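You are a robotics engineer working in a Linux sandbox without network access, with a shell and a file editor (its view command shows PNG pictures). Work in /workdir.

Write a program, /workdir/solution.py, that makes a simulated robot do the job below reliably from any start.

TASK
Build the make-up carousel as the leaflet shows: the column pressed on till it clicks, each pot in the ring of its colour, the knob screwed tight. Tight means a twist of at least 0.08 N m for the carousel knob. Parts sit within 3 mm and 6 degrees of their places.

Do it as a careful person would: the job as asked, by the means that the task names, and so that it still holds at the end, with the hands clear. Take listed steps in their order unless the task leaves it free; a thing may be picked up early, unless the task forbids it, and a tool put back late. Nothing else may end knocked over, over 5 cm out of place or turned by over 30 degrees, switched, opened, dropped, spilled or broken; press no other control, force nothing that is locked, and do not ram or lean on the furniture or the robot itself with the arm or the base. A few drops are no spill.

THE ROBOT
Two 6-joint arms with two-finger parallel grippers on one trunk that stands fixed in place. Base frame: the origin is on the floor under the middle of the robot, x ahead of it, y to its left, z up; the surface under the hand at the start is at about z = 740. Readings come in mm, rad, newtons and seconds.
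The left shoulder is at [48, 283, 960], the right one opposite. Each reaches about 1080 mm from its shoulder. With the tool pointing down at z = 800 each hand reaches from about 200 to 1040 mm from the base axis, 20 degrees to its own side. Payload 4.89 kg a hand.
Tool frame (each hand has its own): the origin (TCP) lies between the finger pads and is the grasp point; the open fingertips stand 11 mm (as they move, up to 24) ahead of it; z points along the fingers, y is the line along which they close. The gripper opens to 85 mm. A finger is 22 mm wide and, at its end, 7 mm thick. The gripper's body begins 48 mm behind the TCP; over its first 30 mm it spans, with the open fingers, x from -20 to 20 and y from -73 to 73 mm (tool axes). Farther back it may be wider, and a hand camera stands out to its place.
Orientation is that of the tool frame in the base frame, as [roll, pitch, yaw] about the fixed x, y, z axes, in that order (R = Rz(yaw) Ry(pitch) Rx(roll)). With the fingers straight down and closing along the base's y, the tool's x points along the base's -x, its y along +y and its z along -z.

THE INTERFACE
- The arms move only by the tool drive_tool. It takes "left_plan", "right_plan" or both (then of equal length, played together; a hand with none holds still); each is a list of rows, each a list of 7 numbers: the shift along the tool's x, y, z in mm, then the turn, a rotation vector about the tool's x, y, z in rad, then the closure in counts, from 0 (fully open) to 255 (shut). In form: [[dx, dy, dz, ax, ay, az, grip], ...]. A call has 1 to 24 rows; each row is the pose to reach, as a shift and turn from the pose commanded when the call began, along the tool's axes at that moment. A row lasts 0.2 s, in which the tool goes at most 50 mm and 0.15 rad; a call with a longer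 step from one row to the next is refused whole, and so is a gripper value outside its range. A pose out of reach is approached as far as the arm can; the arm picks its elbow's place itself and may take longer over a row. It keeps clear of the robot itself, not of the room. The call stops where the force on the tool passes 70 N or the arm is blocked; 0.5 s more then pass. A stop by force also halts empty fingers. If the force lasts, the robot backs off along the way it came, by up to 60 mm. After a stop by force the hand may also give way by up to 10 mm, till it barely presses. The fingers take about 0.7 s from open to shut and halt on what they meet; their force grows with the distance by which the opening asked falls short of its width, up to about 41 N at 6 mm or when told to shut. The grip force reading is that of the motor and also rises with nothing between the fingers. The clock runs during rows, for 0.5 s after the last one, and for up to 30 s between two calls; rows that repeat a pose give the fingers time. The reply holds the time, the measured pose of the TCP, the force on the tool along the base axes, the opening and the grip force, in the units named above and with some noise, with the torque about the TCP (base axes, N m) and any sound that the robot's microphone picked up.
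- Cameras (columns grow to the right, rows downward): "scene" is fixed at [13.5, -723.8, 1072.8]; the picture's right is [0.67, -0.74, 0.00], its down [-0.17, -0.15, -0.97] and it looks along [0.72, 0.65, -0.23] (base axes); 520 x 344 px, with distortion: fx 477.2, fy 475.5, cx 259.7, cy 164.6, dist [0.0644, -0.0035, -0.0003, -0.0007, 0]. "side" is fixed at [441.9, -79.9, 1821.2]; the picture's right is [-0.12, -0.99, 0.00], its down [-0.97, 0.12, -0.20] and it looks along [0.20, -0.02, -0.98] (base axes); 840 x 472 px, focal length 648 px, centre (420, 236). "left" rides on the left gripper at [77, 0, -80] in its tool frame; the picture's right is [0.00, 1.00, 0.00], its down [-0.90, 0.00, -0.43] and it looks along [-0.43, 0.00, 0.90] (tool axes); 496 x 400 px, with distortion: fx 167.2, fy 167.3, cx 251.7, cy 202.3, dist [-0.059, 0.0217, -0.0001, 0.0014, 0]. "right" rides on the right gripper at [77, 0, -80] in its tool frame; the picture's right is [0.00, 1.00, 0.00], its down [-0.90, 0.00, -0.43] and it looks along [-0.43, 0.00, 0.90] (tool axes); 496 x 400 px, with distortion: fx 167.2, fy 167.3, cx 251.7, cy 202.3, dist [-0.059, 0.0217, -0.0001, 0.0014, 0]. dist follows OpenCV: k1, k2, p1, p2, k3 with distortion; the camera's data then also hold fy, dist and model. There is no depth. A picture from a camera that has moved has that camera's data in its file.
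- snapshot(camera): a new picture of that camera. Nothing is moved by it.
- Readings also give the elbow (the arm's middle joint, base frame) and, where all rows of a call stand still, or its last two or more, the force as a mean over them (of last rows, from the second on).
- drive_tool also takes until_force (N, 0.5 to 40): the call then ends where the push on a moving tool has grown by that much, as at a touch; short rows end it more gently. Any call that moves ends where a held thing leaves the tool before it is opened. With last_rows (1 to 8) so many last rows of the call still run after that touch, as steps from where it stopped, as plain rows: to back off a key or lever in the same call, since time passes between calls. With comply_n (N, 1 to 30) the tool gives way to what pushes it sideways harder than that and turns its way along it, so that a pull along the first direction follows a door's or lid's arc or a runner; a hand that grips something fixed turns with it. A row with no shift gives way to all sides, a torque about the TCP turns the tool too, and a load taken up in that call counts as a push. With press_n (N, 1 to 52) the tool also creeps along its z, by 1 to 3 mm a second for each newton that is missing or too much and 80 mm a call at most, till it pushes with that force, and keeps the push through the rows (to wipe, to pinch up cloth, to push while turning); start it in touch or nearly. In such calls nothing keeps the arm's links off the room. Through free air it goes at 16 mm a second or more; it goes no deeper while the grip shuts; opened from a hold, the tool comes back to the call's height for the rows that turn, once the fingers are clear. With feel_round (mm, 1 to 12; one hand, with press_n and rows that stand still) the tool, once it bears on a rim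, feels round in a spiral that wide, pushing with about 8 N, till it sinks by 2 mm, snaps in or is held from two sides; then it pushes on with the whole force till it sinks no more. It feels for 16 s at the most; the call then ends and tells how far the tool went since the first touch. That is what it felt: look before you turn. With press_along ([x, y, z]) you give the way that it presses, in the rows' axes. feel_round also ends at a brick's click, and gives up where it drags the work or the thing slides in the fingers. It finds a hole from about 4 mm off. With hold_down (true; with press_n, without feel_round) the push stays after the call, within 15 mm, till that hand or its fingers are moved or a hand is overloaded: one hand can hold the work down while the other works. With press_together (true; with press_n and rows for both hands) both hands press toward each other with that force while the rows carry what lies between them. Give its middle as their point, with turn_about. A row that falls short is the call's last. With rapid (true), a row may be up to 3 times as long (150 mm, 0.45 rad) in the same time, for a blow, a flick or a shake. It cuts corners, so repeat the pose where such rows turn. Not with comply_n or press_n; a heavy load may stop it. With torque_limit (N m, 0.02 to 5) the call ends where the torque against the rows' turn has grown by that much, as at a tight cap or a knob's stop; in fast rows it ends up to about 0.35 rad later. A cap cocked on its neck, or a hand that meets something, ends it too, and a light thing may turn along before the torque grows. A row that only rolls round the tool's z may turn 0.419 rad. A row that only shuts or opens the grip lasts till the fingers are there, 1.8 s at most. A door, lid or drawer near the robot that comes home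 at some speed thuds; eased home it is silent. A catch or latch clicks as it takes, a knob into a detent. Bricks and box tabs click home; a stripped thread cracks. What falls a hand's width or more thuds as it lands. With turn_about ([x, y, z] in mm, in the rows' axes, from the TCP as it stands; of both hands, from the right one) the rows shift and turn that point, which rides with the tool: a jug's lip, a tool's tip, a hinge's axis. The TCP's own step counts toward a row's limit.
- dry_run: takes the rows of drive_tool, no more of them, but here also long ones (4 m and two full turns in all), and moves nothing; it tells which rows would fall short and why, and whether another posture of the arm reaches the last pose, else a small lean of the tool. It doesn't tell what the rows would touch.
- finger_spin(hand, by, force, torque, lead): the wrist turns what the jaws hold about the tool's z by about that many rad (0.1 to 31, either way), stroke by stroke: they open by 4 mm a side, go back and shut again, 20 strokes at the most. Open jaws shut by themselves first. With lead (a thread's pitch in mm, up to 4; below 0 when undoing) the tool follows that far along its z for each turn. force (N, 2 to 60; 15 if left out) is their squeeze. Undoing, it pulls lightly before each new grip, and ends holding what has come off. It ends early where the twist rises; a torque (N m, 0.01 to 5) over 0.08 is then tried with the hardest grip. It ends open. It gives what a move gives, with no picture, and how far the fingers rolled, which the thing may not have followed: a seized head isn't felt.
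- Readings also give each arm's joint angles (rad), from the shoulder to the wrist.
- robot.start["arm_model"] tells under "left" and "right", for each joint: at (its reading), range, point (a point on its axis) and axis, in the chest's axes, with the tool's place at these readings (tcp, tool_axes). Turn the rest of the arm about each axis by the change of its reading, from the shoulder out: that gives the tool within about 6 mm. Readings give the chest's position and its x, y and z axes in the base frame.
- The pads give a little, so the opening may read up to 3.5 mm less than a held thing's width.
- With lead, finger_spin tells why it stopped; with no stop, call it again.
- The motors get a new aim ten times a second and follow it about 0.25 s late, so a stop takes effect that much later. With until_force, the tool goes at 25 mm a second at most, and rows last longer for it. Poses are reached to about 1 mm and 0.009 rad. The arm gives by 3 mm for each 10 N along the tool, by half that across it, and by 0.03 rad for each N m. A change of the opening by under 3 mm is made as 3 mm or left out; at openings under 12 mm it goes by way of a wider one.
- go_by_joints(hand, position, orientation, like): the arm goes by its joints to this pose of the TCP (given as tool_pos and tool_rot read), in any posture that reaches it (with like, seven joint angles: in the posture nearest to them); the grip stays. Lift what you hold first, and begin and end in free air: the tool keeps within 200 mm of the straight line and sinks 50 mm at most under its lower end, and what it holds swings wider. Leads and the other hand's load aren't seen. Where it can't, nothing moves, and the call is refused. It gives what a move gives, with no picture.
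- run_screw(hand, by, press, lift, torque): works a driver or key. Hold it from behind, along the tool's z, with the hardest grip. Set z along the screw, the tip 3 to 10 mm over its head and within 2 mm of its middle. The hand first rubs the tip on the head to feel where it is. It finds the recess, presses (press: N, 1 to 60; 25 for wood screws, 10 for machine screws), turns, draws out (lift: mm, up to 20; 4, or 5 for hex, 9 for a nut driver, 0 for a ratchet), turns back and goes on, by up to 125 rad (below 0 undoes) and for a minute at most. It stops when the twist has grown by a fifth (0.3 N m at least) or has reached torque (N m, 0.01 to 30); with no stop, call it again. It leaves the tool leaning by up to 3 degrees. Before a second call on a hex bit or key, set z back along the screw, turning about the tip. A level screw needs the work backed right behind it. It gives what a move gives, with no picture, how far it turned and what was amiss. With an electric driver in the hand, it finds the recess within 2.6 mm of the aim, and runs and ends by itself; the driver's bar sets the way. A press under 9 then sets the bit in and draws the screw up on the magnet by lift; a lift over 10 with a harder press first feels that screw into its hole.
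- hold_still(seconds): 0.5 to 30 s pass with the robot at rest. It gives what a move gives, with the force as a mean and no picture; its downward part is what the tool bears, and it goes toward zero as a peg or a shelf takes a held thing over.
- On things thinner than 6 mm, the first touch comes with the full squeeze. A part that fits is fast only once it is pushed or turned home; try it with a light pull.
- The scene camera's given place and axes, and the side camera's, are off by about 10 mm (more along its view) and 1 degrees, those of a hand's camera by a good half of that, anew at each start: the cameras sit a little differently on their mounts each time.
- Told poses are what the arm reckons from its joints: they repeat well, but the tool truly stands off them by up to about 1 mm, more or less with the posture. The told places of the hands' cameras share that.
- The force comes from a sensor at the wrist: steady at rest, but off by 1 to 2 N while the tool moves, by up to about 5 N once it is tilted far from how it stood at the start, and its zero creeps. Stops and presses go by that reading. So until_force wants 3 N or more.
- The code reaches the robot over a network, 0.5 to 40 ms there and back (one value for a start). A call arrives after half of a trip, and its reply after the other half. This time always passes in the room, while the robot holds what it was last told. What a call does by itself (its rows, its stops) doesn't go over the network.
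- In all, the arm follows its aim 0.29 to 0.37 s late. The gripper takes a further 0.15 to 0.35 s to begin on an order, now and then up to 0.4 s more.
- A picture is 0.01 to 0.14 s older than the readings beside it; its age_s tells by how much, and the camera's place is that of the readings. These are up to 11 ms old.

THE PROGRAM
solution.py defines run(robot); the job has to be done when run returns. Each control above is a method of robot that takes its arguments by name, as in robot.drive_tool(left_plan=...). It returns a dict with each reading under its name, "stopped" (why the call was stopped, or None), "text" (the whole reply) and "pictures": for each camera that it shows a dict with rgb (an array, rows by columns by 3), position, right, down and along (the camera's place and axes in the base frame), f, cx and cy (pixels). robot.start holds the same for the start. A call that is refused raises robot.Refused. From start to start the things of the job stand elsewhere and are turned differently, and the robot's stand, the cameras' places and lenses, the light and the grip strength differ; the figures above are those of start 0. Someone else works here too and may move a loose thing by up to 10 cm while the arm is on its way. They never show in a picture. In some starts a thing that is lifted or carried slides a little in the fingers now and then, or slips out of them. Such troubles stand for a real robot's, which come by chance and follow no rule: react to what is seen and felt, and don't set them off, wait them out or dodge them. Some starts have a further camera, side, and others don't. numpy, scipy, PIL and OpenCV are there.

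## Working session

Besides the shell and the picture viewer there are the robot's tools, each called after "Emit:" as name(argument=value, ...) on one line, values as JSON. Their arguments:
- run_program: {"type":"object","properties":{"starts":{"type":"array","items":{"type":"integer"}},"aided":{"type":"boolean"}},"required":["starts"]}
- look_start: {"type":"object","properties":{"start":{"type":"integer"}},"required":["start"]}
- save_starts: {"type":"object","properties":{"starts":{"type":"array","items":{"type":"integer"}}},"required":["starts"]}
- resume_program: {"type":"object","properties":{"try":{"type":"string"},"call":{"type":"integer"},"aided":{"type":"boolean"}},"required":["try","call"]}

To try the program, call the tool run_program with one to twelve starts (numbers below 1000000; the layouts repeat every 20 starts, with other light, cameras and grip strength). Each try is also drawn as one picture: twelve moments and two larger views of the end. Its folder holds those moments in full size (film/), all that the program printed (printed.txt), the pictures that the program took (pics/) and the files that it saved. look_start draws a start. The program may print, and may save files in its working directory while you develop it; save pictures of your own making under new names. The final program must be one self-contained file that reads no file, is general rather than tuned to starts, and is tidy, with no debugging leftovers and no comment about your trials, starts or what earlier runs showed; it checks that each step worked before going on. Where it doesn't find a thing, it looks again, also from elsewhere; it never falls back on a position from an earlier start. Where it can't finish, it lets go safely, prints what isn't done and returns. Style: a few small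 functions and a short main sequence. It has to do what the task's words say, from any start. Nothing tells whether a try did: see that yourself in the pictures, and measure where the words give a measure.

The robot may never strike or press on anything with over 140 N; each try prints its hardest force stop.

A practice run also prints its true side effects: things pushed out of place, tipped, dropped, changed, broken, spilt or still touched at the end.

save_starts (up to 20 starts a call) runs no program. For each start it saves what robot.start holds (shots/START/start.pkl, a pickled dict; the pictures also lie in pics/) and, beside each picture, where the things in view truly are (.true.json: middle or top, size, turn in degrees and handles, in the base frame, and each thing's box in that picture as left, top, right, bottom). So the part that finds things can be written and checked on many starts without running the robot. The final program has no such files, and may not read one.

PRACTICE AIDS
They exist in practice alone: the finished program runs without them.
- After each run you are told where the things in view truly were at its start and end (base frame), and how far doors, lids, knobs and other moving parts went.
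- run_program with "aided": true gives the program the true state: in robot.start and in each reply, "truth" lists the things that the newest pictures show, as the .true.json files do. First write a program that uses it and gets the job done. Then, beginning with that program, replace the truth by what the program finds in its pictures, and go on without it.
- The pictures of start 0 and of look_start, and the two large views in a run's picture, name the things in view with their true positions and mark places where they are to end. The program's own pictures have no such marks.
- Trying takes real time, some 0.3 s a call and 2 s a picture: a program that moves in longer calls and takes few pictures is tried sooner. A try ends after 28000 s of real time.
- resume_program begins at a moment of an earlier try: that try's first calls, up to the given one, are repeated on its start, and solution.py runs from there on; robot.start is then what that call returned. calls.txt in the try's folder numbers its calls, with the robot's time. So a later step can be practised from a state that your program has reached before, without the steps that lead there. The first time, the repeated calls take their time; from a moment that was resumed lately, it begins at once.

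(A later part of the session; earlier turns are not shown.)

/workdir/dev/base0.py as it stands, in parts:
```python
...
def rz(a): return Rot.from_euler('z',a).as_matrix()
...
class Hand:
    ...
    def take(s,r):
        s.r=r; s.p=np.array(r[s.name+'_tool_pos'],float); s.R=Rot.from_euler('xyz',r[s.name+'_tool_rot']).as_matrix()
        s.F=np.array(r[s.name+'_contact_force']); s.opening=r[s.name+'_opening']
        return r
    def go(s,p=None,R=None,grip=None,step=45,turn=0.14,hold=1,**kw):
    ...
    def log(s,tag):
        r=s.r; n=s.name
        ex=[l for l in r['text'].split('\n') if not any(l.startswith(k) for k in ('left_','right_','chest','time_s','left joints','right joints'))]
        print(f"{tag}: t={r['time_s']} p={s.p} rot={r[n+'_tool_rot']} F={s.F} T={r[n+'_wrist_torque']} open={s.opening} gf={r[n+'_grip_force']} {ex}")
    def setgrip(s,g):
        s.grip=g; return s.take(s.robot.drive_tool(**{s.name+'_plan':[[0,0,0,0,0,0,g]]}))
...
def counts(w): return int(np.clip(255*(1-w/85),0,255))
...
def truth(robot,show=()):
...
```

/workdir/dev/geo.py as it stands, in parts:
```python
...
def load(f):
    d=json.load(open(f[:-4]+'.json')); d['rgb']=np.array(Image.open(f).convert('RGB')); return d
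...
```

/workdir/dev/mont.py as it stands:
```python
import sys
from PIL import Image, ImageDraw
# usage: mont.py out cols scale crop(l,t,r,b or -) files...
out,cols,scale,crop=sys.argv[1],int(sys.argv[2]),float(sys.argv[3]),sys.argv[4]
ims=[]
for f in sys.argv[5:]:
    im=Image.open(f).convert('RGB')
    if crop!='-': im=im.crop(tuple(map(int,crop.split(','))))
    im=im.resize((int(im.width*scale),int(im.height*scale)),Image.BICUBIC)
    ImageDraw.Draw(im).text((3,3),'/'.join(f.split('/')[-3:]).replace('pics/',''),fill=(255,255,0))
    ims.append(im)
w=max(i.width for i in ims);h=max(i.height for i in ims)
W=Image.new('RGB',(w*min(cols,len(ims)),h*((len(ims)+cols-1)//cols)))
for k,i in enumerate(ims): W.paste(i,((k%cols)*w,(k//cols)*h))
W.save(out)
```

```bash
cd /workdir; cut -c1-250 runs/011_start0/printed.txt | grep -v "^\['stopped" | head -12; ls runs/011_start0/film; python3 dev/mont.py va.png 2 1.4 - runs/011_start0/film/0[89]*.png $(ls runs/011_start0/pics/*right.png | tail -2)
```

```text
centred: t=482.4 p=[645.3 -38.9 975.7] rot=[3.14, 0.002, 1.145] F=[ 0.5 -0.3  0.7] T=[0.03, 0.08, 0.01] open=47.6 gf=0.2 []
near: t=488.0 p=[525.2 -72.2 861.3] rot=[3.136, 0.899, -2.883] F=[ 0.8  1.6 -0.5] T=[-0.12, 0.02, -0.14] open=30.8 gf=0.1 []
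in: t=490.9 p=[563.1 -61.9 830.6] rot=[3.136, 0.899, -2.883] F=[ 1.2  2.  -1.2] T=[-0.13, 0.0, -0.2] open=30.8 gf=0.1 []
spin: t=505.1 p=[645.2 -40.  976. ] rot=[3.138, 0.002, 0.829] F=[ 0.2 -0.1  0.4] T=[0.0, 0.03, 0.03] open=47.3 gf=0.0 ['fingers rolled: 0.175', 'strokes: 2', 'stopped: the twist at the wrist rose to the torque asked for']
   holder: t=505.1 p=[563.1 -61.8 830.6] rot=[3.136, 0.899, -2.883] F=[ 1.  2. -1.] T=[-0.13, -0.02, -0.2] open=11.5 gf=0.1 ['fingers rolled: 0.175', 'strokes: 2', 'stopped: the twist at the wrist rose to the torque asked for']
   TRUTH knob {'centre': [646.0, -39.0, 954.0], 'yaw': 134.0, 'tilt': 0, 'foot_top_z': [938.0, 969.0]}
   TRUTH column {'centre': [646.0, -39.0, 881.0], 'yaw': -77.0, 'tilt': 0, 'foot_top_z': [812.0, 950.0]}
   TRUTH small tray {'centre': [646.0, -40.0, 912.0], 'yaw': -143.0, 'tilt': 0, 'foot_top_z': [887.0, 937.0]}
   TRUTH foot {'centre': [646.0, -39.0, 774.0], 'yaw': 16.0, 'tilt': 0, 'foot_top_z': [748.0, 800.0]}
spin: t=517.6 p=[645.1 -40.3 976.2] rot=[3.138, 0.002, 0.766] F=[-0.9  0.2  0.6] T=[-0.03, -0.1, 0.01] open=47.6 gf=0.0 ['fingers rolled: 0.017', 'strokes: 2', 'stopped: the twist at the wrist rose to the torque asked for']
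   holder: t=517.6 p=[563.1 -61.8 830.6] rot=[3.136, 0.899, -2.883] F=[ 2.   2.1 -1.5] T=[-0.13, 0.03, -0.19] open=11.5 gf=0.0 ['fingers rolled: 0.017', 'strokes: 2', 'stopped: the twist at the wrist rose to the torque asked for']
   TRUTH knob {'centre': [646.0, -40.0, 954.0], 'yaw': 131.0, 'tilt': 0, 'foot_top_z': [938.0, 969.0]}
00_320s.png
01_374s.png
02_394s.png
03_394s.png
04_422s.png
05_461s.png
06_487s.png
07_505s.png
08_518s.png
09_518s.png
10_530s.png
11_534s.png
```

View /workdir/va.png

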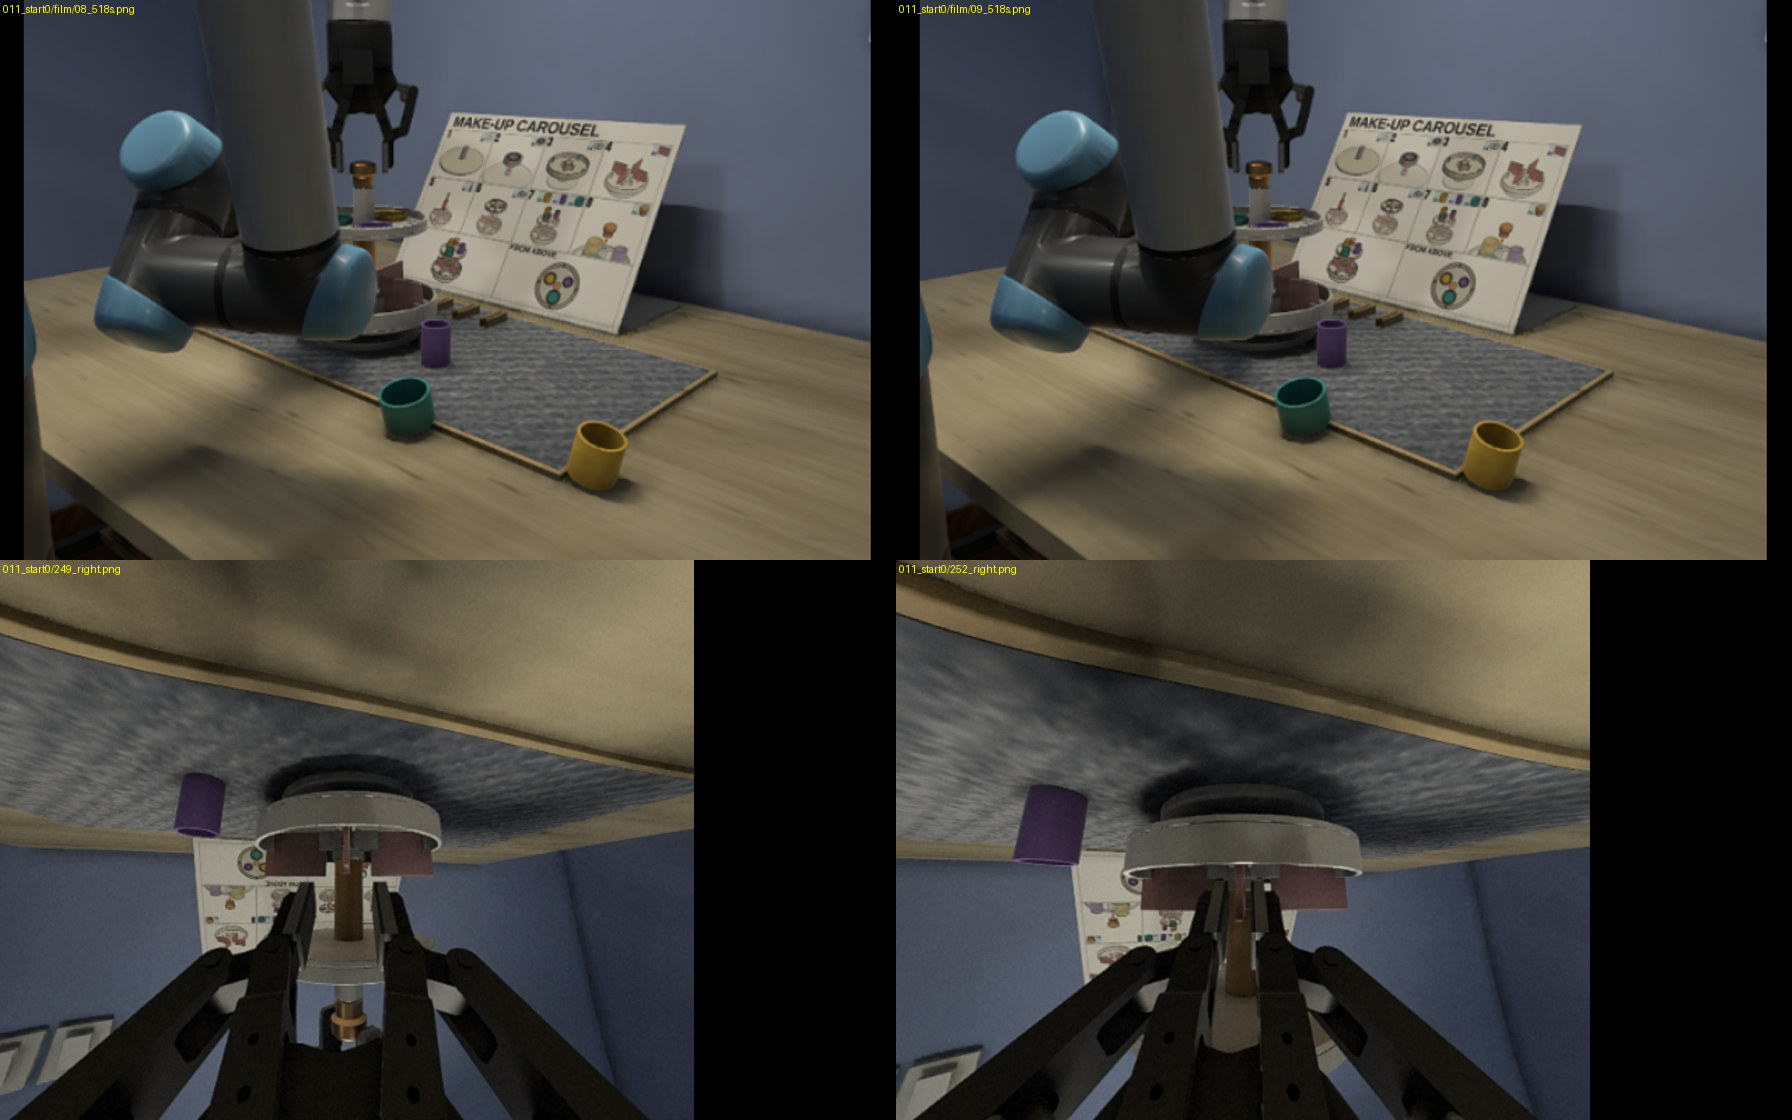

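```bash
cd /workdir; sed -n 200,210p runs/011_start0/calls.txt; cat dev/base0.py > solution.py; cat >> solution.py <<'E'
def run(robot):
    L,Rr=Hand(robot,'left'),Hand(robot,'right')
    h=L
    h.setgrip(255); h.take(robot.hold_still(seconds=1)); h.log('grip')
    for i in range(22):
        h.go(R=h.cR@rz(0.025),hold=2)
        T=truth(robot)
        print(i,h.r['left_wrist_torque'],h.r['right_mean force'],h.r['left_joint angles'][-1],[T[k][0]['yaw'] for k in('knob','column','small tray','large tray')],T['column'][0]['foot_top_z'],[l for l in h.r['text'].split('\n') if 'heard' in l])
    h.setgrip(counts(50)); h.log('open')
    T=truth(robot,['knob','column','large tray'])
E
```

```text
200 482.4 s drive_tool
201 484.9 s drive_tool
202 486.6 s drive_tool
203 488.0 s drive_tool
204 488.0 s snapshot
205 490.9 s drive_tool
206 492.3 s drive_tool
207 492.3 s snapshot
208 505.1 s finger_spin
209 505.1 s snapshot
210 517.6 s finger_spin
```

Emit:
resume_program(try="runs/011_start0", call=206, aided=true)

```text
start 0: the program ran to its end; ended at 525 s after 48 calls; force stops 0; side effects: spin divider3 is still touched; picture: runs/012_start0/film.png
truly, at the start (base frame, mm): carousel foot middle [645.0, -39.0, 774.0], turned 16.0 degrees; bearing ring middle [517.0, -46.0, 755.0], turned -87.0 degrees; large carousel tray middle [756.0, 238.0, 771.0], turned -94.0 degrees; tray divider middle [790.0, 12.0, 771.0], turned 0.0 degrees; tray divider middle [790.0, -36.0, 771.0], turned 0.0 degrees; tray divider middle [790.0, -84.0, 771.0], turned 0.0 degrees; tray divider middle [790.0, -132.0, 771.0], turned 0.0 degrees; small carousel tray middle [736.0, -364.0, 773.0], turned -156.0 degrees; teal brush pot middle [503.0, -254.0, 762.0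], turned 121.0 degrees; purple brush pot middle [630.0, -174.0, 772.0], turned -93.0 degrees; yellow brush pot middle [538.0, -440.0, 764.0], turned 99.0 degrees; carousel column middle [560.0, 165.0, 817.0], turned -90.0 degrees; carousel knob middle [448.0, 212.0, 755.0], turned 122.0 degrees; carousel parts board middle [675.0, -60.0, 750.0], turned -90.0 degrees; carousel leaflet middle [970.0, -60.0, 873.0], turned -90.0 degrees
truly, at the end (base frame, mm): carousel foot middle [646.0, -40.0, 774.0], turned 16.0 degrees; large carousel tray middle [646.0, -40.0, 801.0], turned -79.0 degrees; tray divider middle [698.0, -30.0, 805.0], turned 11.0 degrees; tray divider middle [635.0, 12.0, 805.0], turned 101.0 degrees; tray divider middle [594.0, -51.0, 805.0], turned 11.0 degrees; tray divider middle [656.0, -92.0, 805.0], turned 101.0 degrees; small carousel tray middle [646.0, -40.0, 912.0], turned -158.0 degrees; teal brush pot middle [502.0, -254.0, 762.0], turned 121.0 degrees; purple brush pot middle [630.0, -174.0, 772.0], turned -93.0 degrees; yellow brush pot middle [538.0, -440.0, 764.0], turned 99.0 degrees; carousel column middle [646.0, -40.0, 881.0], turned -92.0 degrees; carousel knob middle [646.0, -40.0, 954.0], turned 122.0 degrees; carousel parts board middle [675.0, -60.0, 750.0], turned -90.0 degrees; carousel leaflet middle [970.0, -60.0, 873.0], turned -90.0 degrees
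0, -77.0] [812.0, 950.0] []
1 [0.06, -0.09, 0.05] [1.18, 2.08, -1.16] -1.562 [150.0, -74.0, -140.0, -78.0] [812.0, 950.0] []
2 [0.01, 0.12, 0.09] [1.01, 3.01, -1.14] -1.588 [149.0, -75.0, -141.0, -79.0] [812.0, 950.0] []
3 [-0.06, 0.08, 0.08] [0.98, 3.16, -1.04] -1.613 [147.0, -76.0, -142.0, -79.0] [812.0, 950.0] []
4 [-0.02, -0.01, 0.08] [0.97, 3.15, -1.07] -1.637 [146.0, -77.0, -142.0, -79.0] [812.0, 950.0] []
5 [-0.03, 0.09, 0.1] [1.0, 3.18, -1.07] -1.663 [145.0, -78.0, -143.0, -79.0] [812.0, 950.0] []
6 [-0.05, 0.06, 0.09] [1.04, 3.24, -1.06] -1.689 [143.0, -79.0, -144.0, -79.0] [812.0, 950.0] []
7 [0.05, 0.01, 0.08] [0.99, 3.2, -1.07] -1.709 [142.0, -79.0, -145.0, -79.0] [812.0, 950.0] []
8 [0.05, 0.04, 0.06] [0.99, 3.21, -1.03] -1.733 [140.0, -80.0, -146.0, -79.0] [812.0, 950.0] []
9 [0.01, 0.06, 0.07] [0.98, 3.23, -1.05] -1.758 [139.0, -81.0, -147.0, -79.0] [812.0, 950.0] []
10 [0.11, -0.08, 0.08] [0.97, 3.26, -1.09] -1.784 [138.0, -82.0, -148.0, -79.0] [812.0, 950.0] []
11 [0.0, -0.08, 0.08] [0.97, 3.27, -1.06] -1.808 [136.0, -83.0, -148.0, -79.0] [812.0, 950.0] []
12 [0.1, 0.06, 0.09] [0.95, 3.27, -1.06] -1.834 [135.0, -84.0, -150.0, -79.0] [812.0, 950.0] []
13 [0.0, 0.16, 0.07] [0.92, 3.29, -1.08] -1.859 [133.0, -85.0, -151.0, -79.0] [812.0, 950.0] []
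14 [-0.06, 0.09, 0.06] [0.96, 3.26, -1.08] -1.883 [132.0, -86.0, -152.0, -79.0] [812.0, 950.0] []
15 [0.09, 0.06, 0.08] [1.26, 3.18, -0.79] -1.908 [130.0, -87.0, -152.0, -79.0] [812.0, 950.0] []
16 [0.06, -0.02, 0.08] [1.22, 3.09, -0.95] -1.932 [129.0, -88.0, -153.0, -79.0] [812.0, 950.0] []
17 [-0.04, 0.09, 0.08] [1.1, 3.22, -1.03] -1.96 [127.0, -89.0, -154.0, -79.0] [812.0, 950.0] []
18 [-0.11, 0.09, 0.07] [1.33, 3.16, -0.71] -1.986 [126.0, -89.0, -155.0, -79.0] [812.0, 950.0] []
19 [-0.02, -0.03, 0.09] [1.25, 3.2, -0.87] -2.009 [125.0, -90.0, -156.0, -79.0] [812.0, 950.0] []
20 [0.05, 0.03, 0.08] [1.12, 3.19, -1.04] -2.035 [123.0, -91.0, -157.0, -79.0] [812.0, 950.0] []
21 [0.12, 0.01, 0.07] [1.12, 3.16, -1.06] -2.061 [122.0, -93.0, -158.0, -79.0] [812.0, 950.0] []
open: t=524.8 p=[645.2 -39.6 975.8] rot=[3.14, 0.003, 0.597] F=[ 0.3 -0.6  0.2] T=[0.07, 0.06, -0.01] open=50.4 gf=0.0 []
   TRUTH knob {'centre': [646.0, -40.0, 954.0], 'yaw': 122.0, 'tilt': 0, 'foot_top_z': [938.0, 969.0]}
   TRUTH column {'centre': [646.0, -40.0, 881.0], 'yaw': -92.0, 'tilt': 0, 'foot_top_z': [812.0, 950.0]}
   TRUTH large tray {'centre': [646.0, -40.0, 801.0], 'yaw': -79.0, 'tilt': 0, 'foot_top_z': [778.0, 824.0]}
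```

```bash
cd /workdir; cut -c1-200 runs/012_start0/printed.txt
```

```text
grip: t=495.6 p=[645.  -39.4 975.8] rot=[3.14, 0.002, 1.145] F=[ 0.4 -0.2 -0.2] T=[0.05, 0.12, 0.0] open=31.9 gf=41.3 []
0 [0.08, -0.03, 0.02] [1.18, 2.04, -1.2] -1.539 [152.0, -73.0, -139.0, -77.0] [812.0, 950.0] []
1 [0.06, -0.09, 0.05] [1.18, 2.08, -1.16] -1.562 [150.0, -74.0, -140.0, -78.0] [812.0, 950.0] []
2 [0.01, 0.12, 0.09] [1.01, 3.01, -1.14] -1.588 [149.0, -75.0, -141.0, -79.0] [812.0, 950.0] []
3 [-0.06, 0.08, 0.08] [0.98, 3.16, -1.04] -1.613 [147.0, -76.0, -142.0, -79.0] [812.0, 950.0] []
4 [-0.02, -0.01, 0.08] [0.97, 3.15, -1.07] -1.637 [146.0, -77.0, -142.0, -79.0] [812.0, 950.0] []
5 [-0.03, 0.09, 0.1] [1.0, 3.18, -1.07] -1.663 [145.0, -78.0, -143.0, -79.0] [812.0, 950.0] []
6 [-0.05, 0.06, 0.09] [1.04, 3.24, -1.06] -1.689 [143.0, -79.0, -144.0, -79.0] [812.0, 950.0] []
7 [0.05, 0.01, 0.08] [0.99, 3.2, -1.07] -1.709 [142.0, -79.0, -145.0, -79.0] [812.0, 950.0] []
8 [0.05, 0.04, 0.06] [0.99, 3.21, -1.03] -1.733 [140.0, -80.0, -146.0, -79.0] [812.0, 950.0] []
9 [0.01, 0.06, 0.07] [0.98, 3.23, -1.05] -1.758 [139.0, -81.0, -147.0, -79.0] [812.0, 950.0] []
10 [0.11, -0.08, 0.08] [0.97, 3.26, -1.09] -1.784 [138.0, -82.0, -148.0, -79.0] [812.0, 950.0] []
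11 [0.0, -0.08, 0.08] [0.97, 3.27, -1.06] -1.808 [136.0, -83.0, -148.0, -79.0] [812.0, 950.0] []
12 [0.1, 0.06, 0.09] [0.95, 3.27, -1.06] -1.834 [135.0, -84.0, -150.0, -79.0] [812.0, 950.0] []
13 [0.0, 0.16, 0.07] [0.92, 3.29, -1.08] -1.859 [133.0, -85.0, -151.0, -79.0] [812.0, 950.0] []
14 [-0.06, 0.09, 0.06] [0.96, 3.26, -1.08] -1.883 [132.0, -86.0, -152.0, -79.0] [812.0, 950.0] []
15 [0.09, 0.06, 0.08] [1.26, 3.18, -0.79] -1.908 [130.0, -87.0, -152.0, -79.0] [812.0, 950.0] []
16 [0.06, -0.02, 0.08] [1.22, 3.09, -0.95] -1.932 [129.0, -88.0, -153.0, -79.0] [812.0, 950.0] []
17 [-0.04, 0.09, 0.08] [1.1, 3.22, -1.03] -1.96 [127.0, -89.0, -154.0, -79.0] [812.0, 950.0] []
18 [-0.11, 0.09, 0.07] [1.33, 3.16, -0.71] -1.986 [126.0, -89.0, -155.0, -79.0] [812.0, 950.0] []
19 [-0.02, -0.03, 0.09] [1.25, 3.2, -0.87] -2.009 [125.0, -90.0, -156.0, -79.0] [812.0, 950.0] []
20 [0.05, 0.03, 0.08] [1.12, 3.19, -1.04] -2.035 [123.0, -91.0, -157.0, -79.0] [812.0, 950.0] []
21 [0.12, 0.01, 0.07] [1.12, 3.16, -1.06] -2.061 [122.0, -93.0, -158.0, -79.0] [812.0, 950.0] []
open: t=524.8 p=[645.2 -39.6 975.8] rot=[3.14, 0.003, 0.597] F=[ 0.3 -0.6  0.2] T=[0.07, 0.06, -0.01] open=50.4 gf=0.0 []
   TRUTH knob {'centre': [646.0, -40.0, 954.0], 'yaw': 122.0, 'tilt': 0, 'foot_top_z': [938.0, 969.0]}
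   TRUTH column {'centre': [646.0, -40.0, 881.0], 'yaw': -92.0, 'tilt': 0, 'foot_top_z': [812.0, 950.0]}
   TRUTH large tray {'centre': [646.0, -40.0, 801.0], 'yaw': -79.0, 'tilt': 0, 'foot_top_z': [778.0, 824.0]}
```

```bash
cd /workdir; ls; ls runs; cat dev/base0.py; echo ------; cat solution.py | tail -80
```

```text
dev
pics
runs
shots
show_truth.py
show_truth2.py
solution.py
start0
v.png
va.png
vb.png
vc.png
002_start0
003_start0
004_start0
005_start0
006_start0
007_start0
008_start0
009_start0
010_start0
011_start0
012_start0
import numpy as np, pickle, time
from scipy.spatial.transform import Rotation as Rot
DOWN=np.diag([-1.,1,-1])
def rz(a): return Rot.from_euler('z',a).as_matrix()
def down(yaw=0,tilt=0): return rz(yaw)@DOWN@Rot.from_euler('y',tilt).as_matrix()
class Hand:
    def __init__(s,robot,name):
        s.robot,s.name=robot,name; s.take(robot.start); s.cp,s.cR=s.p.copy(),s.R.copy(); s.grip=255 if robot.start[name+'_grip_force']>10 else counts(s.opening)
    def take(s,r):
        s.r=r; s.p=np.array(r[s.name+'_tool_pos'],float); s.R=Rot.from_euler('xyz',r[s.name+'_tool_rot']).as_matrix()
        s.F=np.array(r[s.name+'_contact_force']); s.opening=r[s.name+'_opening']
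        return r
    def go(s,p=None,R=None,grip=None,step=45,turn=0.14,hold=1,**kw):
        p=s.cp if p is None else np.array(p,float); R=s.cR if R is None else R
        if grip is not None: s.grip=grip
        while True:
            d=s.cR.T@(p-s.cp); w=Rot.from_matrix(s.cR.T@R).as_rotvec()
            n=max(1,int(np.ceil(max(np.linalg.norm(d)/step,np.linalg.norm(w)/turn))))
            rows=[[*(d*k/n),*(w*k/n),s.grip] for k in range(1,n+1)]
            rows=(rows+[rows[-1]]*hold)[:24]
            r=s.take(s.robot.drive_tool(**{s.name+'_plan':[[float(v) for v in x] for x in rows]},**kw))
            if r['stopped']:
                D=s.cR@d; u=(s.p-s.cp)@D/max(D@D,1e-6); s.cp=s.cp+u*D; s.cR=s.cR@Rot.from_rotvec(w*u).as_matrix()
                if np.linalg.norm(s.cp-s.p)>2: s.sync()
                return r
            s.cp=s.cp+s.cR@rows[-1][:3]; s.cR=s.cR@Rot.from_rotvec(rows[-1][3:6]).as_matrix()
            if np.linalg.norm(s.cp-s.p)>3: print('SHORT',s.cp); s.log('short'); s.sync(); return r
            if n<=24: return r
    def sync(s): s.cp,s.cR=s.p.copy(),s.R.copy()
    def snap(s):
        r=s.robot.snapshot(camera=s.name); s.last=r; return r['pictures'][s.name]
    def log(s,tag):
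        r=s.r; n=s.name
        ex=[l for l in r['text'].split('\n') if not any(l.startswith(k) for k in ('left_','right_','chest','time_s','left joints','right joints'))]
        print(f"{tag}: t={r['time_s']} p={s.p} rot={r[n+'_tool_rot']} F={s.F} T={r[n+'_wrist_torque']} open={s.opening} gf={r[n+'_grip_force']} {ex}")
    def setgrip(s,g):
        s.grip=g; return s.take(s.robot.drive_tool(**{s.name+'_plan':[[0,0,0,0,0,0,g]]}))
    def still(s,n=3,**kw):
        return s.take(s.robot.drive_tool(**{s.name+'_plan':[[0,0,0,0,0,0,s.grip]]*n},**kw))
    def over(s,xy,R,z=950):
        if s.p[2]<z-3: s.go([*s.cp[:2],z],hold=0)
        s.go([*xy,z],R)
def counts(w): return int(np.clip(255*(1-w/85),0,255))
def tip(w): return 24.3-(56.9-np.sqrt(57.15**2-(w/2-5.5)**2))
def truth(robot,show=()):
    T={}
    for c in ('scene',):
        for t in robot.snapshot(camera=c)['truth']:
            T.setdefault(t['name'].replace('carousel ','').replace(' brush pot',''),[]).append(t)
    for k in show:
        for t in T.get(k,[]): print('   TRUTH',k,{a:b for a,b in t.items() if a not in('name','size')})
    return T
------
import numpy as np, pickle, time
from scipy.spatial.transform import Rotation as Rot
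DOWN=np.diag([-1.,1,-1])
def rz(a): return Rot.from_euler('z',a).as_matrix()
def down(yaw=0,tilt=0): return rz(yaw)@DOWN@Rot.from_euler('y',tilt).as_matrix()
class Hand:
    def __init__(s,robot,name):
        s.robot,s.name=robot,name; s.take(robot.start); s.cp,s.cR=s.p.copy(),s.R.copy(); s.grip=255 if robot.start[name+'_grip_force']>10 else counts(s.opening)
    def take(s,r):
        s.r=r; s.p=np.array(r[s.name+'_tool_pos'],float); s.R=Rot.from_euler('xyz',r[s.name+'_tool_rot']).as_matrix()
        s.F=np.array(r[s.name+'_contact_force']); s.opening=r[s.name+'_opening']
        return r
    def go(s,p=None,R=None,grip=None,step=45,turn=0.14,hold=1,**kw):
        p=s.cp if p is None else np.array(p,float); R=s.cR if R is None else R
        if grip is not None: s.grip=grip
        while True:
            d=s.cR.T@(p-s.cp); w=Rot.from_matrix(s.cR.T@R).as_rotvec()
            n=max(1,int(np.ceil(max(np.linalg.norm(d)/step,np.linalg.norm(w)/turn))))
            rows=[[*(d*k/n),*(w*k/n),s.grip] for k in range(1,n+1)]
            rows=(rows+[rows[-1]]*hold)[:24]
            r=s.take(s.robot.drive_tool(**{s.name+'_plan':[[float(v) for v in x] for x in rows]},**kw))
            if r['stopped']:
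                D=s.cR@d; u=(s.p-s.cp)@D/max(D@D,1e-6); s.cp=s.cp+u*D; s.cR=s.cR@Rot.from_rotvec(w*u).as_matrix()
                if np.linalg.norm(s.cp-s.p)>2: s.sync()
                return r
            s.cp=s.cp+s.cR@rows[-1][:3]; s.cR=s.cR@Rot.from_rotvec(rows[-1][3:6]).as_matrix()
            if np.linalg.norm(s.cp-s.p)>3: print('SHORT',s.cp); s.log('short'); s.sync(); return r
            if n<=24: return r
    def sync(s): s.cp,s.cR=s.p.copy(),s.R.copy()
    def snap(s):
        r=s.robot.snapshot(camera=s.name); s.last=r; return r['pictures'][s.name]
    def log(s,tag):
        r=s.r; n=s.name
        ex=[l for l in r['text'].split('\n') if not any(l.startswith(k) for k in ('left_','right_','chest','time_s','left joints','right joints'))]
        print(f"{tag}: t={r['time_s']} p={s.p} rot={r[n+'_tool_rot']} F={s.F} T={r[n+'_wrist_torque']} open={s.opening} gf={r[n+'_grip_force']} {ex}")
    def setgrip(s,g):
        s.grip=g; return s.take(s.robot.drive_tool(**{s.name+'_plan':[[0,0,0,0,0,0,g]]}))
    def still(s,n=3,**kw):
        return s.take(s.robot.drive_tool(**{s.name+'_plan':[[0,0,0,0,0,0,s.grip]]*n},**kw))
    def over(s,xy,R,z=950):
        if s.p[2]<z-3: s.go([*s.cp[:2],z],hold=0)
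        s.go([*xy,z],R)
def counts(w): return int(np.clip(255*(1-w/85),0,255))
def tip(w): return 24.3-(56.9-np.sqrt(57.15**2-(w/2-5.5)**2))
def truth(robot,show=()):
    T={}
    for c in ('scene',):
        for t in robot.snapshot(camera=c)['truth']:
            T.setdefault(t['name'].replace('carousel ','').replace(' brush pot',''),[]).append(t)
    for k in show:
        for t in T.get(k,[]): print('   TRUTH',k,{a:b for a,b in t.items() if a not in('name','size')})
    return T
def run(robot):
    L,Rr=Hand(robot,'left'),Hand(robot,'right')
    h=L
    h.setgrip(255); h.take(robot.hold_still(seconds=1)); h.log('grip')
    for i in range(22):
        h.go(R=h.cR@rz(0.025),hold=2)
        T=truth(robot)
        print(i,h.r['left_wrist_torque'],h.r['right_mean force'],h.r['left_joint angles'][-1],[T[k][0]['yaw'] for k in('knob','column','small tray','large tray')],T['column'][0]['foot_top_z'],[l for l in h.r['text'].split('\n') if 'heard' in l])
    h.setgrip(counts(50)); h.log('open')
    T=truth(robot,['knob','column','large tray'])
```

```bash
cd /workdir; cat dev/geo.py; echo -----; cat dev/cal1.py; echo ----; cat dev/mont.py; echo ---; cat show_truth2.py
```

```text
import numpy as np, cv2, json, glob
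from scipy.spatial.transform import Rotation as Rot
from scipy.optimize import least_squares
from PIL import Image
def load(f):
    d=json.load(open(f[:-4]+'.json')); d['rgb']=np.array(Image.open(f).convert('RGB')); return d
class V:
    def __init__(s,pic):
        s.rgb=pic['rgb']; s.img=cv2.GaussianBlur(pic['rgb'].astype(np.float32),(0,0),0.6)
        s.p=np.array(pic['position'],float); s.R=Rot.from_matrix(np.array([pic['right'],pic['down'],pic['along']]).T).as_matrix()
        s.f=np.array([pic['f'],pic.get('fy',pic['f'])]); s.c=np.array([pic['cx'],pic['cy']]); s.d=np.array(pic.get('dist',[0]*5),float)
        g=s.img.max(2); m=np.zeros(g.shape,np.uint8)
        cv2.fillPoly(m,[np.array([[0,400],[0,340],[110,270],[160,228],[215,228],[215,305],[290,305],[290,228],[340,228],[400,270],[496,340],[496,400]])],1)
        s.mask=m
    def pose(s,m): return s.p+s.R@m[:3], s.R@Rot.from_rotvec(m[3:6]/100).as_matrix()
    def proj(s,X,m):
        p,R=s.pose(m); q=(X-p)@R; x=q[...,0]/q[...,2]; y=q[...,1]/q[...,2]; r=x*x+y*y
        k1,k2,p1,p2,k3=s.d; a=1+r*(k1+r*(k2+r*k3))
        f=s.f*(1+(m[6]/100 if len(m)>6 else 0)); c=s.c+(m[7:9] if len(m)>7 else 0)
        return np.stack([x*a+2*p1*x*y+p2*(r+2*x*x),y*a+p1*(r+2*y*y)+2*p2*x*y],-1)*f+c
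    def search(s,uv,n,L,pol):
        t=np.arange(-L-1,L+1.01,0.5); P=(uv[:,None]+n[:,None]*t[None,:,None]).astype(np.float32)
        pr=cv2.remap(s.img,P[...,0],P[...,1],cv2.INTER_CUBIC,borderMode=cv2.BORDER_REPLICATE)
        g=pr[:,2:]-pr[:,:-2]; t=t[1:-1]
        sc=np.linalg.norm(g,axis=2)/1.73 if pol==0 else pol*g.mean(2)
        k=np.argmax(sc[:,1:-1],1)+1; i=np.arange(len(uv)); a,b,c=sc[i,k-1],sc[i,k],sc[i,k+1]
        ok=(b>=a)&(b>=c)&(b>4)
        off=t[k]+0.25*(a-c)/np.minimum(a-2*b+c,-1e-6)
        u=np.round(uv).astype(int); ins=(u[:,0]>3)&(u[:,0]<492)&(u[:,1]>3)&(u[:,1]<396)
        ok&=ins; ok[ins]&=s.mask[u[ins,1],u[ins,0]]==0
        return off,ok,b
def circ(c,r,a): return np.asarray(c)+r*np.stack([np.cos(a),np.sin(a),0*a],-1)
def draw(v,m,curves,box,sc=5):
    l,t,r,b=box
    im=cv2.resize(v.rgb[t:b,l:r],None,fx=sc,fy=sc,interpolation=cv2.INTER_CUBIC)
    im=(255*(im/255.)**0.7).astype(np.uint8)
    for X in curves:
        for u in (v.proj(X,m)-[l,t]+0.5)*sc-0.5: cv2.circle(im,(int(round(u[0])),int(round(u[1]))),1,(255,0,0),-1)
    return im
-----
import sys; sys.path.insert(0,'dev')
from geo import *
F=sorted(glob.glob('runs/004_start0/pics/*right.png'))[1:]
Vs=[V(load(f)) for f in F]
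A=np.linspace(0,2*np.pi,120,endpoint=False)
# params: mount(9), foot xy, ztop, R ; large xy, zrim, R ; small xy,zrim,R
def model(x,v,k):
    out=[]
    def sil(c,r,z0,z1):
        d=v.p[:2]-c; near=(np.cos(A)*d[0]+np.sin(A)*d[1])>r
        X=circ([*c,z1],r,A); X[near,2]=z0
        return X,near
    if k<9:
        X,near=sil(x[9:11],x[12],748,x[11]); out.append((circ([*x[9:11],x[11]],x[12],A)[~near],A[~near],-1))
    if 9<=k<15:
        out.append((circ([*x[13:15],x[15]],x[16],A),A,-1))
    if k>=20:
        out.append((circ([*x[17:19],x[19]],x[20],A),A,-1))
    return out
for free in (list(range(6)),list(range(9))):
  x=np.array([0]*9+[645,-39,754,68,756,238,770,90,736,-364,762,78.])
  for it,L in enumerate([12,10,6,4,2,2,2]):
    obs=[]
    x0=x.copy()
    for k,v in enumerate(Vs):
        for j,(X,a,pol) in enumerate(model(x,v,k)):
            N=np.stack([np.cos(a),np.sin(a),0*a],1); T=np.stack([-np.sin(a),np.cos(a),0*a],1)
            uv=v.proj(X,x[:9]); t=v.proj(X+T*.1,x[:9])-uv; n=np.stack([t[:,1],-t[:,0]],1); n/=np.linalg.norm(n,axis=1)[:,None]
            n*=np.sign(((v.proj(X+N*.1,x[:9])-uv)*n).sum(1))[:,None]
            off,ok,b=v.search(uv,n,L,pol)
            obs.append((k,a[ok],(uv+n*off[:,None])[ok],n[ok]))
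    idx=free+list(range(9,21)) if it>2 else list(range(6))+[9,10,13,14,17,18]
    def res(y,split=False):
        z=x.copy(); z[idx]=y; r=[]
        for k,a,uv,n in obs:
            o=9 if k<9 else 13 if k<15 else 17
            r.append(((Vs[k].proj(circ(z[o:o+3],z[o+3],a),z[:9])-uv)*n).sum(1))
        return r if split else np.concatenate(r)
    s=least_squares(res,x[idx],loss='soft_l1',f_scale=0.3); x[idx]=s.x
  print(np.round(x,2),np.median(abs(s.fun)))
  print([f"{np.median(abs(r)):.2f}" for r in res(s.x,True)])
  if len(free)==6: np.save('dev/cal0.npy',x)
----
import sys
from PIL import Image, ImageDraw
# usage: mont.py out cols scale crop(l,t,r,b or -) files...
out,cols,scale,crop=sys.argv[1],int(sys.argv[2]),float(sys.argv[3]),sys.argv[4]
ims=[]
for f in sys.argv[5:]:
    im=Image.open(f).convert('RGB')
    if crop!='-': im=im.crop(tuple(map(int,crop.split(','))))
    im=im.resize((int(im.width*scale),int(im.height*scale)),Image.BICUBIC)
    ImageDraw.Draw(im).text((3,3),'/'.join(f.split('/')[-3:]).replace('pics/',''),fill=(255,255,0))
    ims.append(im)
w=max(i.width for i in ims);h=max(i.height for i in ims)
W=Image.new('RGB',(w*min(cols,len(ims)),h*((len(ims)+cols-1)//cols)))
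for k,i in enumerate(ims): W.paste(i,((k%cols)*w,(k//cols)*h))
W.save(out)
---
import json,glob,pickle
for s in range(20):
    T={}
    for c in ['scene','side','left','right']:
        try: t=json.load(open(f'shots/{s}/pics/000_{c}.true.json'))
        except: continue
        for th in t['things']:
            T[(th['name'],tuple(th['centre']))]=th
    st=pickle.load(open(f'shots/{s}/start.pkl','rb'))
    o=[]
    for k in sorted(T):
        th=T[k]
        if 'divider' in th['name'] or 'leaf' in th['name']: 
            if th['tilt']==0: continue
        n=th['name'].replace('carousel ','').replace(' brush pot','').replace('parts ','')
        c=th['centre']
        o.append(f"{n}({c[0]:.0f},{c[1]:.0f},{c[2]:.0f}"+(f" T{th['tilt']}" if th['tilt'] else '')+")")
    print(s,' '.join(o))
```

```bash
cd /workdir; python show_truth2.py; cat shots/0/pics/000_scene.true.json | python -c "
import json,sys
for t in json.load(sys.stdin)['things']: print(t)"
```

```text
0 bearing ring(517,-46,755) column(560,165,817) foot(645,-39,774) knob(448,212,755) board(675,-60,750) large tray(756,238,771) purple(630,-174,772) small tray(736,-364,773) teal(503,-254,762 T15) yellow(538,-440,764 T13)
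1 bearing ring(560,90,755) column(560,165,817) foot(606,-62,774) knob(388,225,755) board(675,-60,750) large tray(726,218,771) purple(661,-462,757 T90) small tray(670,-301,773) teal(537,-245,765) yellow(475,-434,760)
2 bearing ring(747,-171,755) column(660,65,817) foot(630,-194,774) knob(538,170,755) board(775,-160,750) large tray(811,170,771) purple(629,-376,772) small tray(831,-443,773) teal(670,-310,765) yellow(673,-535,765 T16)
3 bearing ring(546,6,755) column(560,65,817) foot(592,-174,774) knob(532,180,763) board(675,-160,750) large tray(730,120,771) purple(567,-301,772) small tray(735,-385,773) teal(687,-531,763 T15) yellow(499,-475,764 T15)
4 bearing ring(585,84,755) column(615,160,817) foot(603,-85,774) knob(556,281,755) board(725,-68,750) large tray(791,185,771) purple(571,-259,772) small tray(780,-294,773) teal(662,-237,765) yellow(638,-417,768)
5 bearing ring(552,89,755) column(550,164,817) foot(541,-79,774) knob(448,254,755) board(670,-58,750) large tray(705,177,771) purple(615,-252,772) small tray(691,-405,773) teal(523,-223,765) yellow(505,-417,765 T18)
6 bearing ring(501,140,755) column(497,214,817) foot(593,-89,774) knob(519,349,763) board(623,-5,750) large tray(652,232,771) purple(428,-146,757 T90) small tray(660,-307,773) teal(461,-225,762 T14) yellow(481,-332,768)
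7 bearing ring(513,16,755) column(512,91,817) foot(472,-108,774) knob(381,156,755) board(630,-132,750) large tray(684,114,771) purple(591,-194,772) small tray(699,-376,773) teal(485,-280,765) yellow(534,-476,768)
8 bearing ring(515,173,755) column(510,265,817) foot(573,58,774) knob(485,453,755 T180) board(625,40,750) large tray(643,385,771) purple(485,-189,772) small tray(671,-197,773) teal(508,-75,765) yellow(405,-228,760)
9 bearing ring(517,-94,755) column(560,165,817) foot(635,-60,774) knob(522,265,763) board(675,-60,750) large tray(727,264,771) purple(631,-166,772) small tray(704,-360,773) teal(504,-223,763 T15) yellow(471,-348,760)
10 bearing ring(678,-180,755) column(604,164,817) foot(682,-60,774) knob(578,216,763) board(722,-59,750) large tray(758,253,771) purple(654,-259,772) small tray(813,-306,773) teal(554,-166,763 T16) yellow(632,-438,764 T14)
11 bearing ring(562,25,754 T18) column(610,215,817) foot(697,-46,774) knob(513,267,755) board(725,-10,750) large tray(782,217,771) purple(672,-160,772) small tray(783,-326,773) teal(567,-177,765) yellow(465,-290,760)
12 bearing ring(649,109,755) column(573,190,817) foot(615,-10,774) knob(533,307,763) board(686,-36,750) large tray(709,293,771) purple(578,-267,772) small tray(748,-286,773) teal(549,-196,765) yellow(584,-381,768)
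13 bearing ring(510,90,755) column(510,165,817) foot(483,-65,774) knob(484,357,755 T180) board(625,-60,750) large tray(664,234,771) purple(563,-292,772) small tray(709,-280,773) teal(520,-210,765) yellow(590,-410,768)
14 bearing ring(552,37,755) column(549,112,817) foot(569,-114,774) knob(550,241,763) board(672,-108,750) large tray(708,164,771) purple(651,-449,772) small tray(741,-331,773) teal(533,-282,765) yellow(509,-385,765 T17)
15 bearing ring(560,140,755) column(560,215,817) foot(551,-24,774) knob(454,294,755) board(675,-10,750) large tray(725,257,771) purple(570,-242,772) small tray(758,-291,773) teal(581,-167,765) yellow(619,-323,768)
16 bearing ring(622,-199,755 T19) column(668,57,817) foot(744,-168,774) knob(647,110,763) large tray(823,106,771) purple(819,-517,772) small tray(846,-392,773) teal(680,-336,765) yellow(714,-423,768)
17 bearing ring(669,109,755) column(670,184,817) foot(686,-63,774) knob(573,348,755) board(783,-43,750) large tray(846,224,771) purple(676,-274,772) small tray(840,-336,773) teal(614,-201,764 T18) yellow(629,-352,768)
18 bearing ring(529,83,755) column(560,165,817) foot(576,-68,774) knob(575,270,763) board(675,-60,750) large tray(715,175,771) purple(546,-294,772) small tray(735,-285,773) teal(592,-232,765) yellow(595,-442,760)
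19 bearing ring(559,18,755) column(530,130,817) foot(506,-107,774) knob(494,189,763) board(646,-95,750) large tray(693,195,771) purple(541,-327,772) small tray(693,-382,773) teal(487,-262,765) yellow(345,-404,760)
{'name': 'carousel foot', 'centre': [645.0, -39.0, 774.0], 'size': [136.0, 136.0, 52.0], 'yaw': 16.0, 'tilt': 0, 'foot_top_z': [748.0, 800.0], 'box': [176, 180, 242, 216]}
{'name': 'bearing ring', 'centre': [517.0, -46.0, 755.0], 'size': [50.0, 50.0, 14.0], 'yaw': -87.0, 'tilt': 0, 'foot_top_z': [748.0, 762.0], 'box': [147, 211, 175, 227]}
{'name': 'large carousel tray', 'centre': [756.0, 238.0, 771.0], 'size': [180.0, 180.0, 46.0], 'yaw': -94.0, 'tilt': 0, 'foot_top_z': [748.0, 794.0], 'box': [132, 154, 204, 181]}
{'name': 'tray divider', 'centre': [790.0, 12.0, 771.0], 'size': [62.0, 4.0, 46.0], 'yaw': 0.0, 'tilt': 0, 'foot_top_z': [748.0, 794.0], 'box': [230, 165, 250, 188]}
{'name': 'tray divider', 'centre': [790.0, -36.0, 771.0], 'size': [62.0, 4.0, 46.0], 'yaw': 0.0, 'tilt': 0, 'foot_top_z': [748.0, 794.0], 'box': [245, 168, 265, 193]}
{'name': 'tray divider', 'centre': [790.0, -84.0, 771.0], 'size': [62.0, 4.0, 46.0], 'yaw': 0.0, 'tilt': 0, 'foot_top_z': [748.0, 794.0], 'box': [261, 172, 281, 197]}
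{'name': 'tray divider', 'centre': [790.0, -132.0, 771.0], 'size': [62.0, 4.0, 46.0], 'yaw': 0.0, 'tilt': 0, 'foot_top_z': [748.0, 794.0], 'box': [278, 175, 298, 202]}
{'name': 'small carousel tray', 'centre': [736.0, -364.0, 773.0], 'size': [156.0, 156.0, 50.0], 'yaw': -156.0, 'tilt': 0, 'foot_top_z': [748.0, 798.0], 'box': [328, 205, 420, 253]}
{'name': 'teal brush pot', 'centre': [503.0, -254.0, 762.0], 'size': [50.0, 50.0, 34.0], 'yaw': 121.0, 'tilt': 15, 'foot_top_z': [737.0, 788.0], 'box': [218, 231, 253, 267]}
{'name': 'purple brush pot', 'centre': [630.0, -174.0, 772.0], 'size': [34.0, 34.0, 48.0], 'yaw': -93.0, 'tilt': 0, 'foot_top_z': [748.0, 796.0], 'box': [244, 196, 262, 226]}
{'name': 'yellow brush pot', 'centre': [538.0, -440.0, 764.0], 'size': [42.0, 42.0, 40.0], 'yaw': 99.0, 'tilt': 13, 'foot_top_z': [739.0, 789.0], 'box': [333, 258, 370, 302]}
{'name': 'carousel column', 'centre': [560.0, 165.0, 817.0], 'size': [28.0, 28.0, 138.0], 'yaw': -90.0, 'tilt': 0, 'foot_top_z': [748.0, 886.0], 'box': [109, 132, 124, 196]}
{'name': 'carousel knob', 'centre': [448.0, 212.0, 755.0], 'size': [32.0, 32.0, 31.0], 'yaw': 122.0, 'tilt': 0, 'foot_top_z': [740.0, 771.0], 'box': [48, 190, 65, 207]}
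{'name': 'carousel parts board', 'centre': [675.0, -60.0, 750.0], 'size': [720.0, 320.0, 20.0], 'yaw': -90.0, 'tilt': 0, 'foot_top_z': [740.0, 760.0], 'box': [67, 170, 426, 297]}
{'name': 'carousel leaflet', 'centre': [970.0, -60.0, 873.0], 'size': [420.0, 193.0, 265.0], 'yaw': -90.0, 'tilt': 0, 'foot_top_z': [740.0, 1005.0], 'box': [224, 69, 407, 207]}
```

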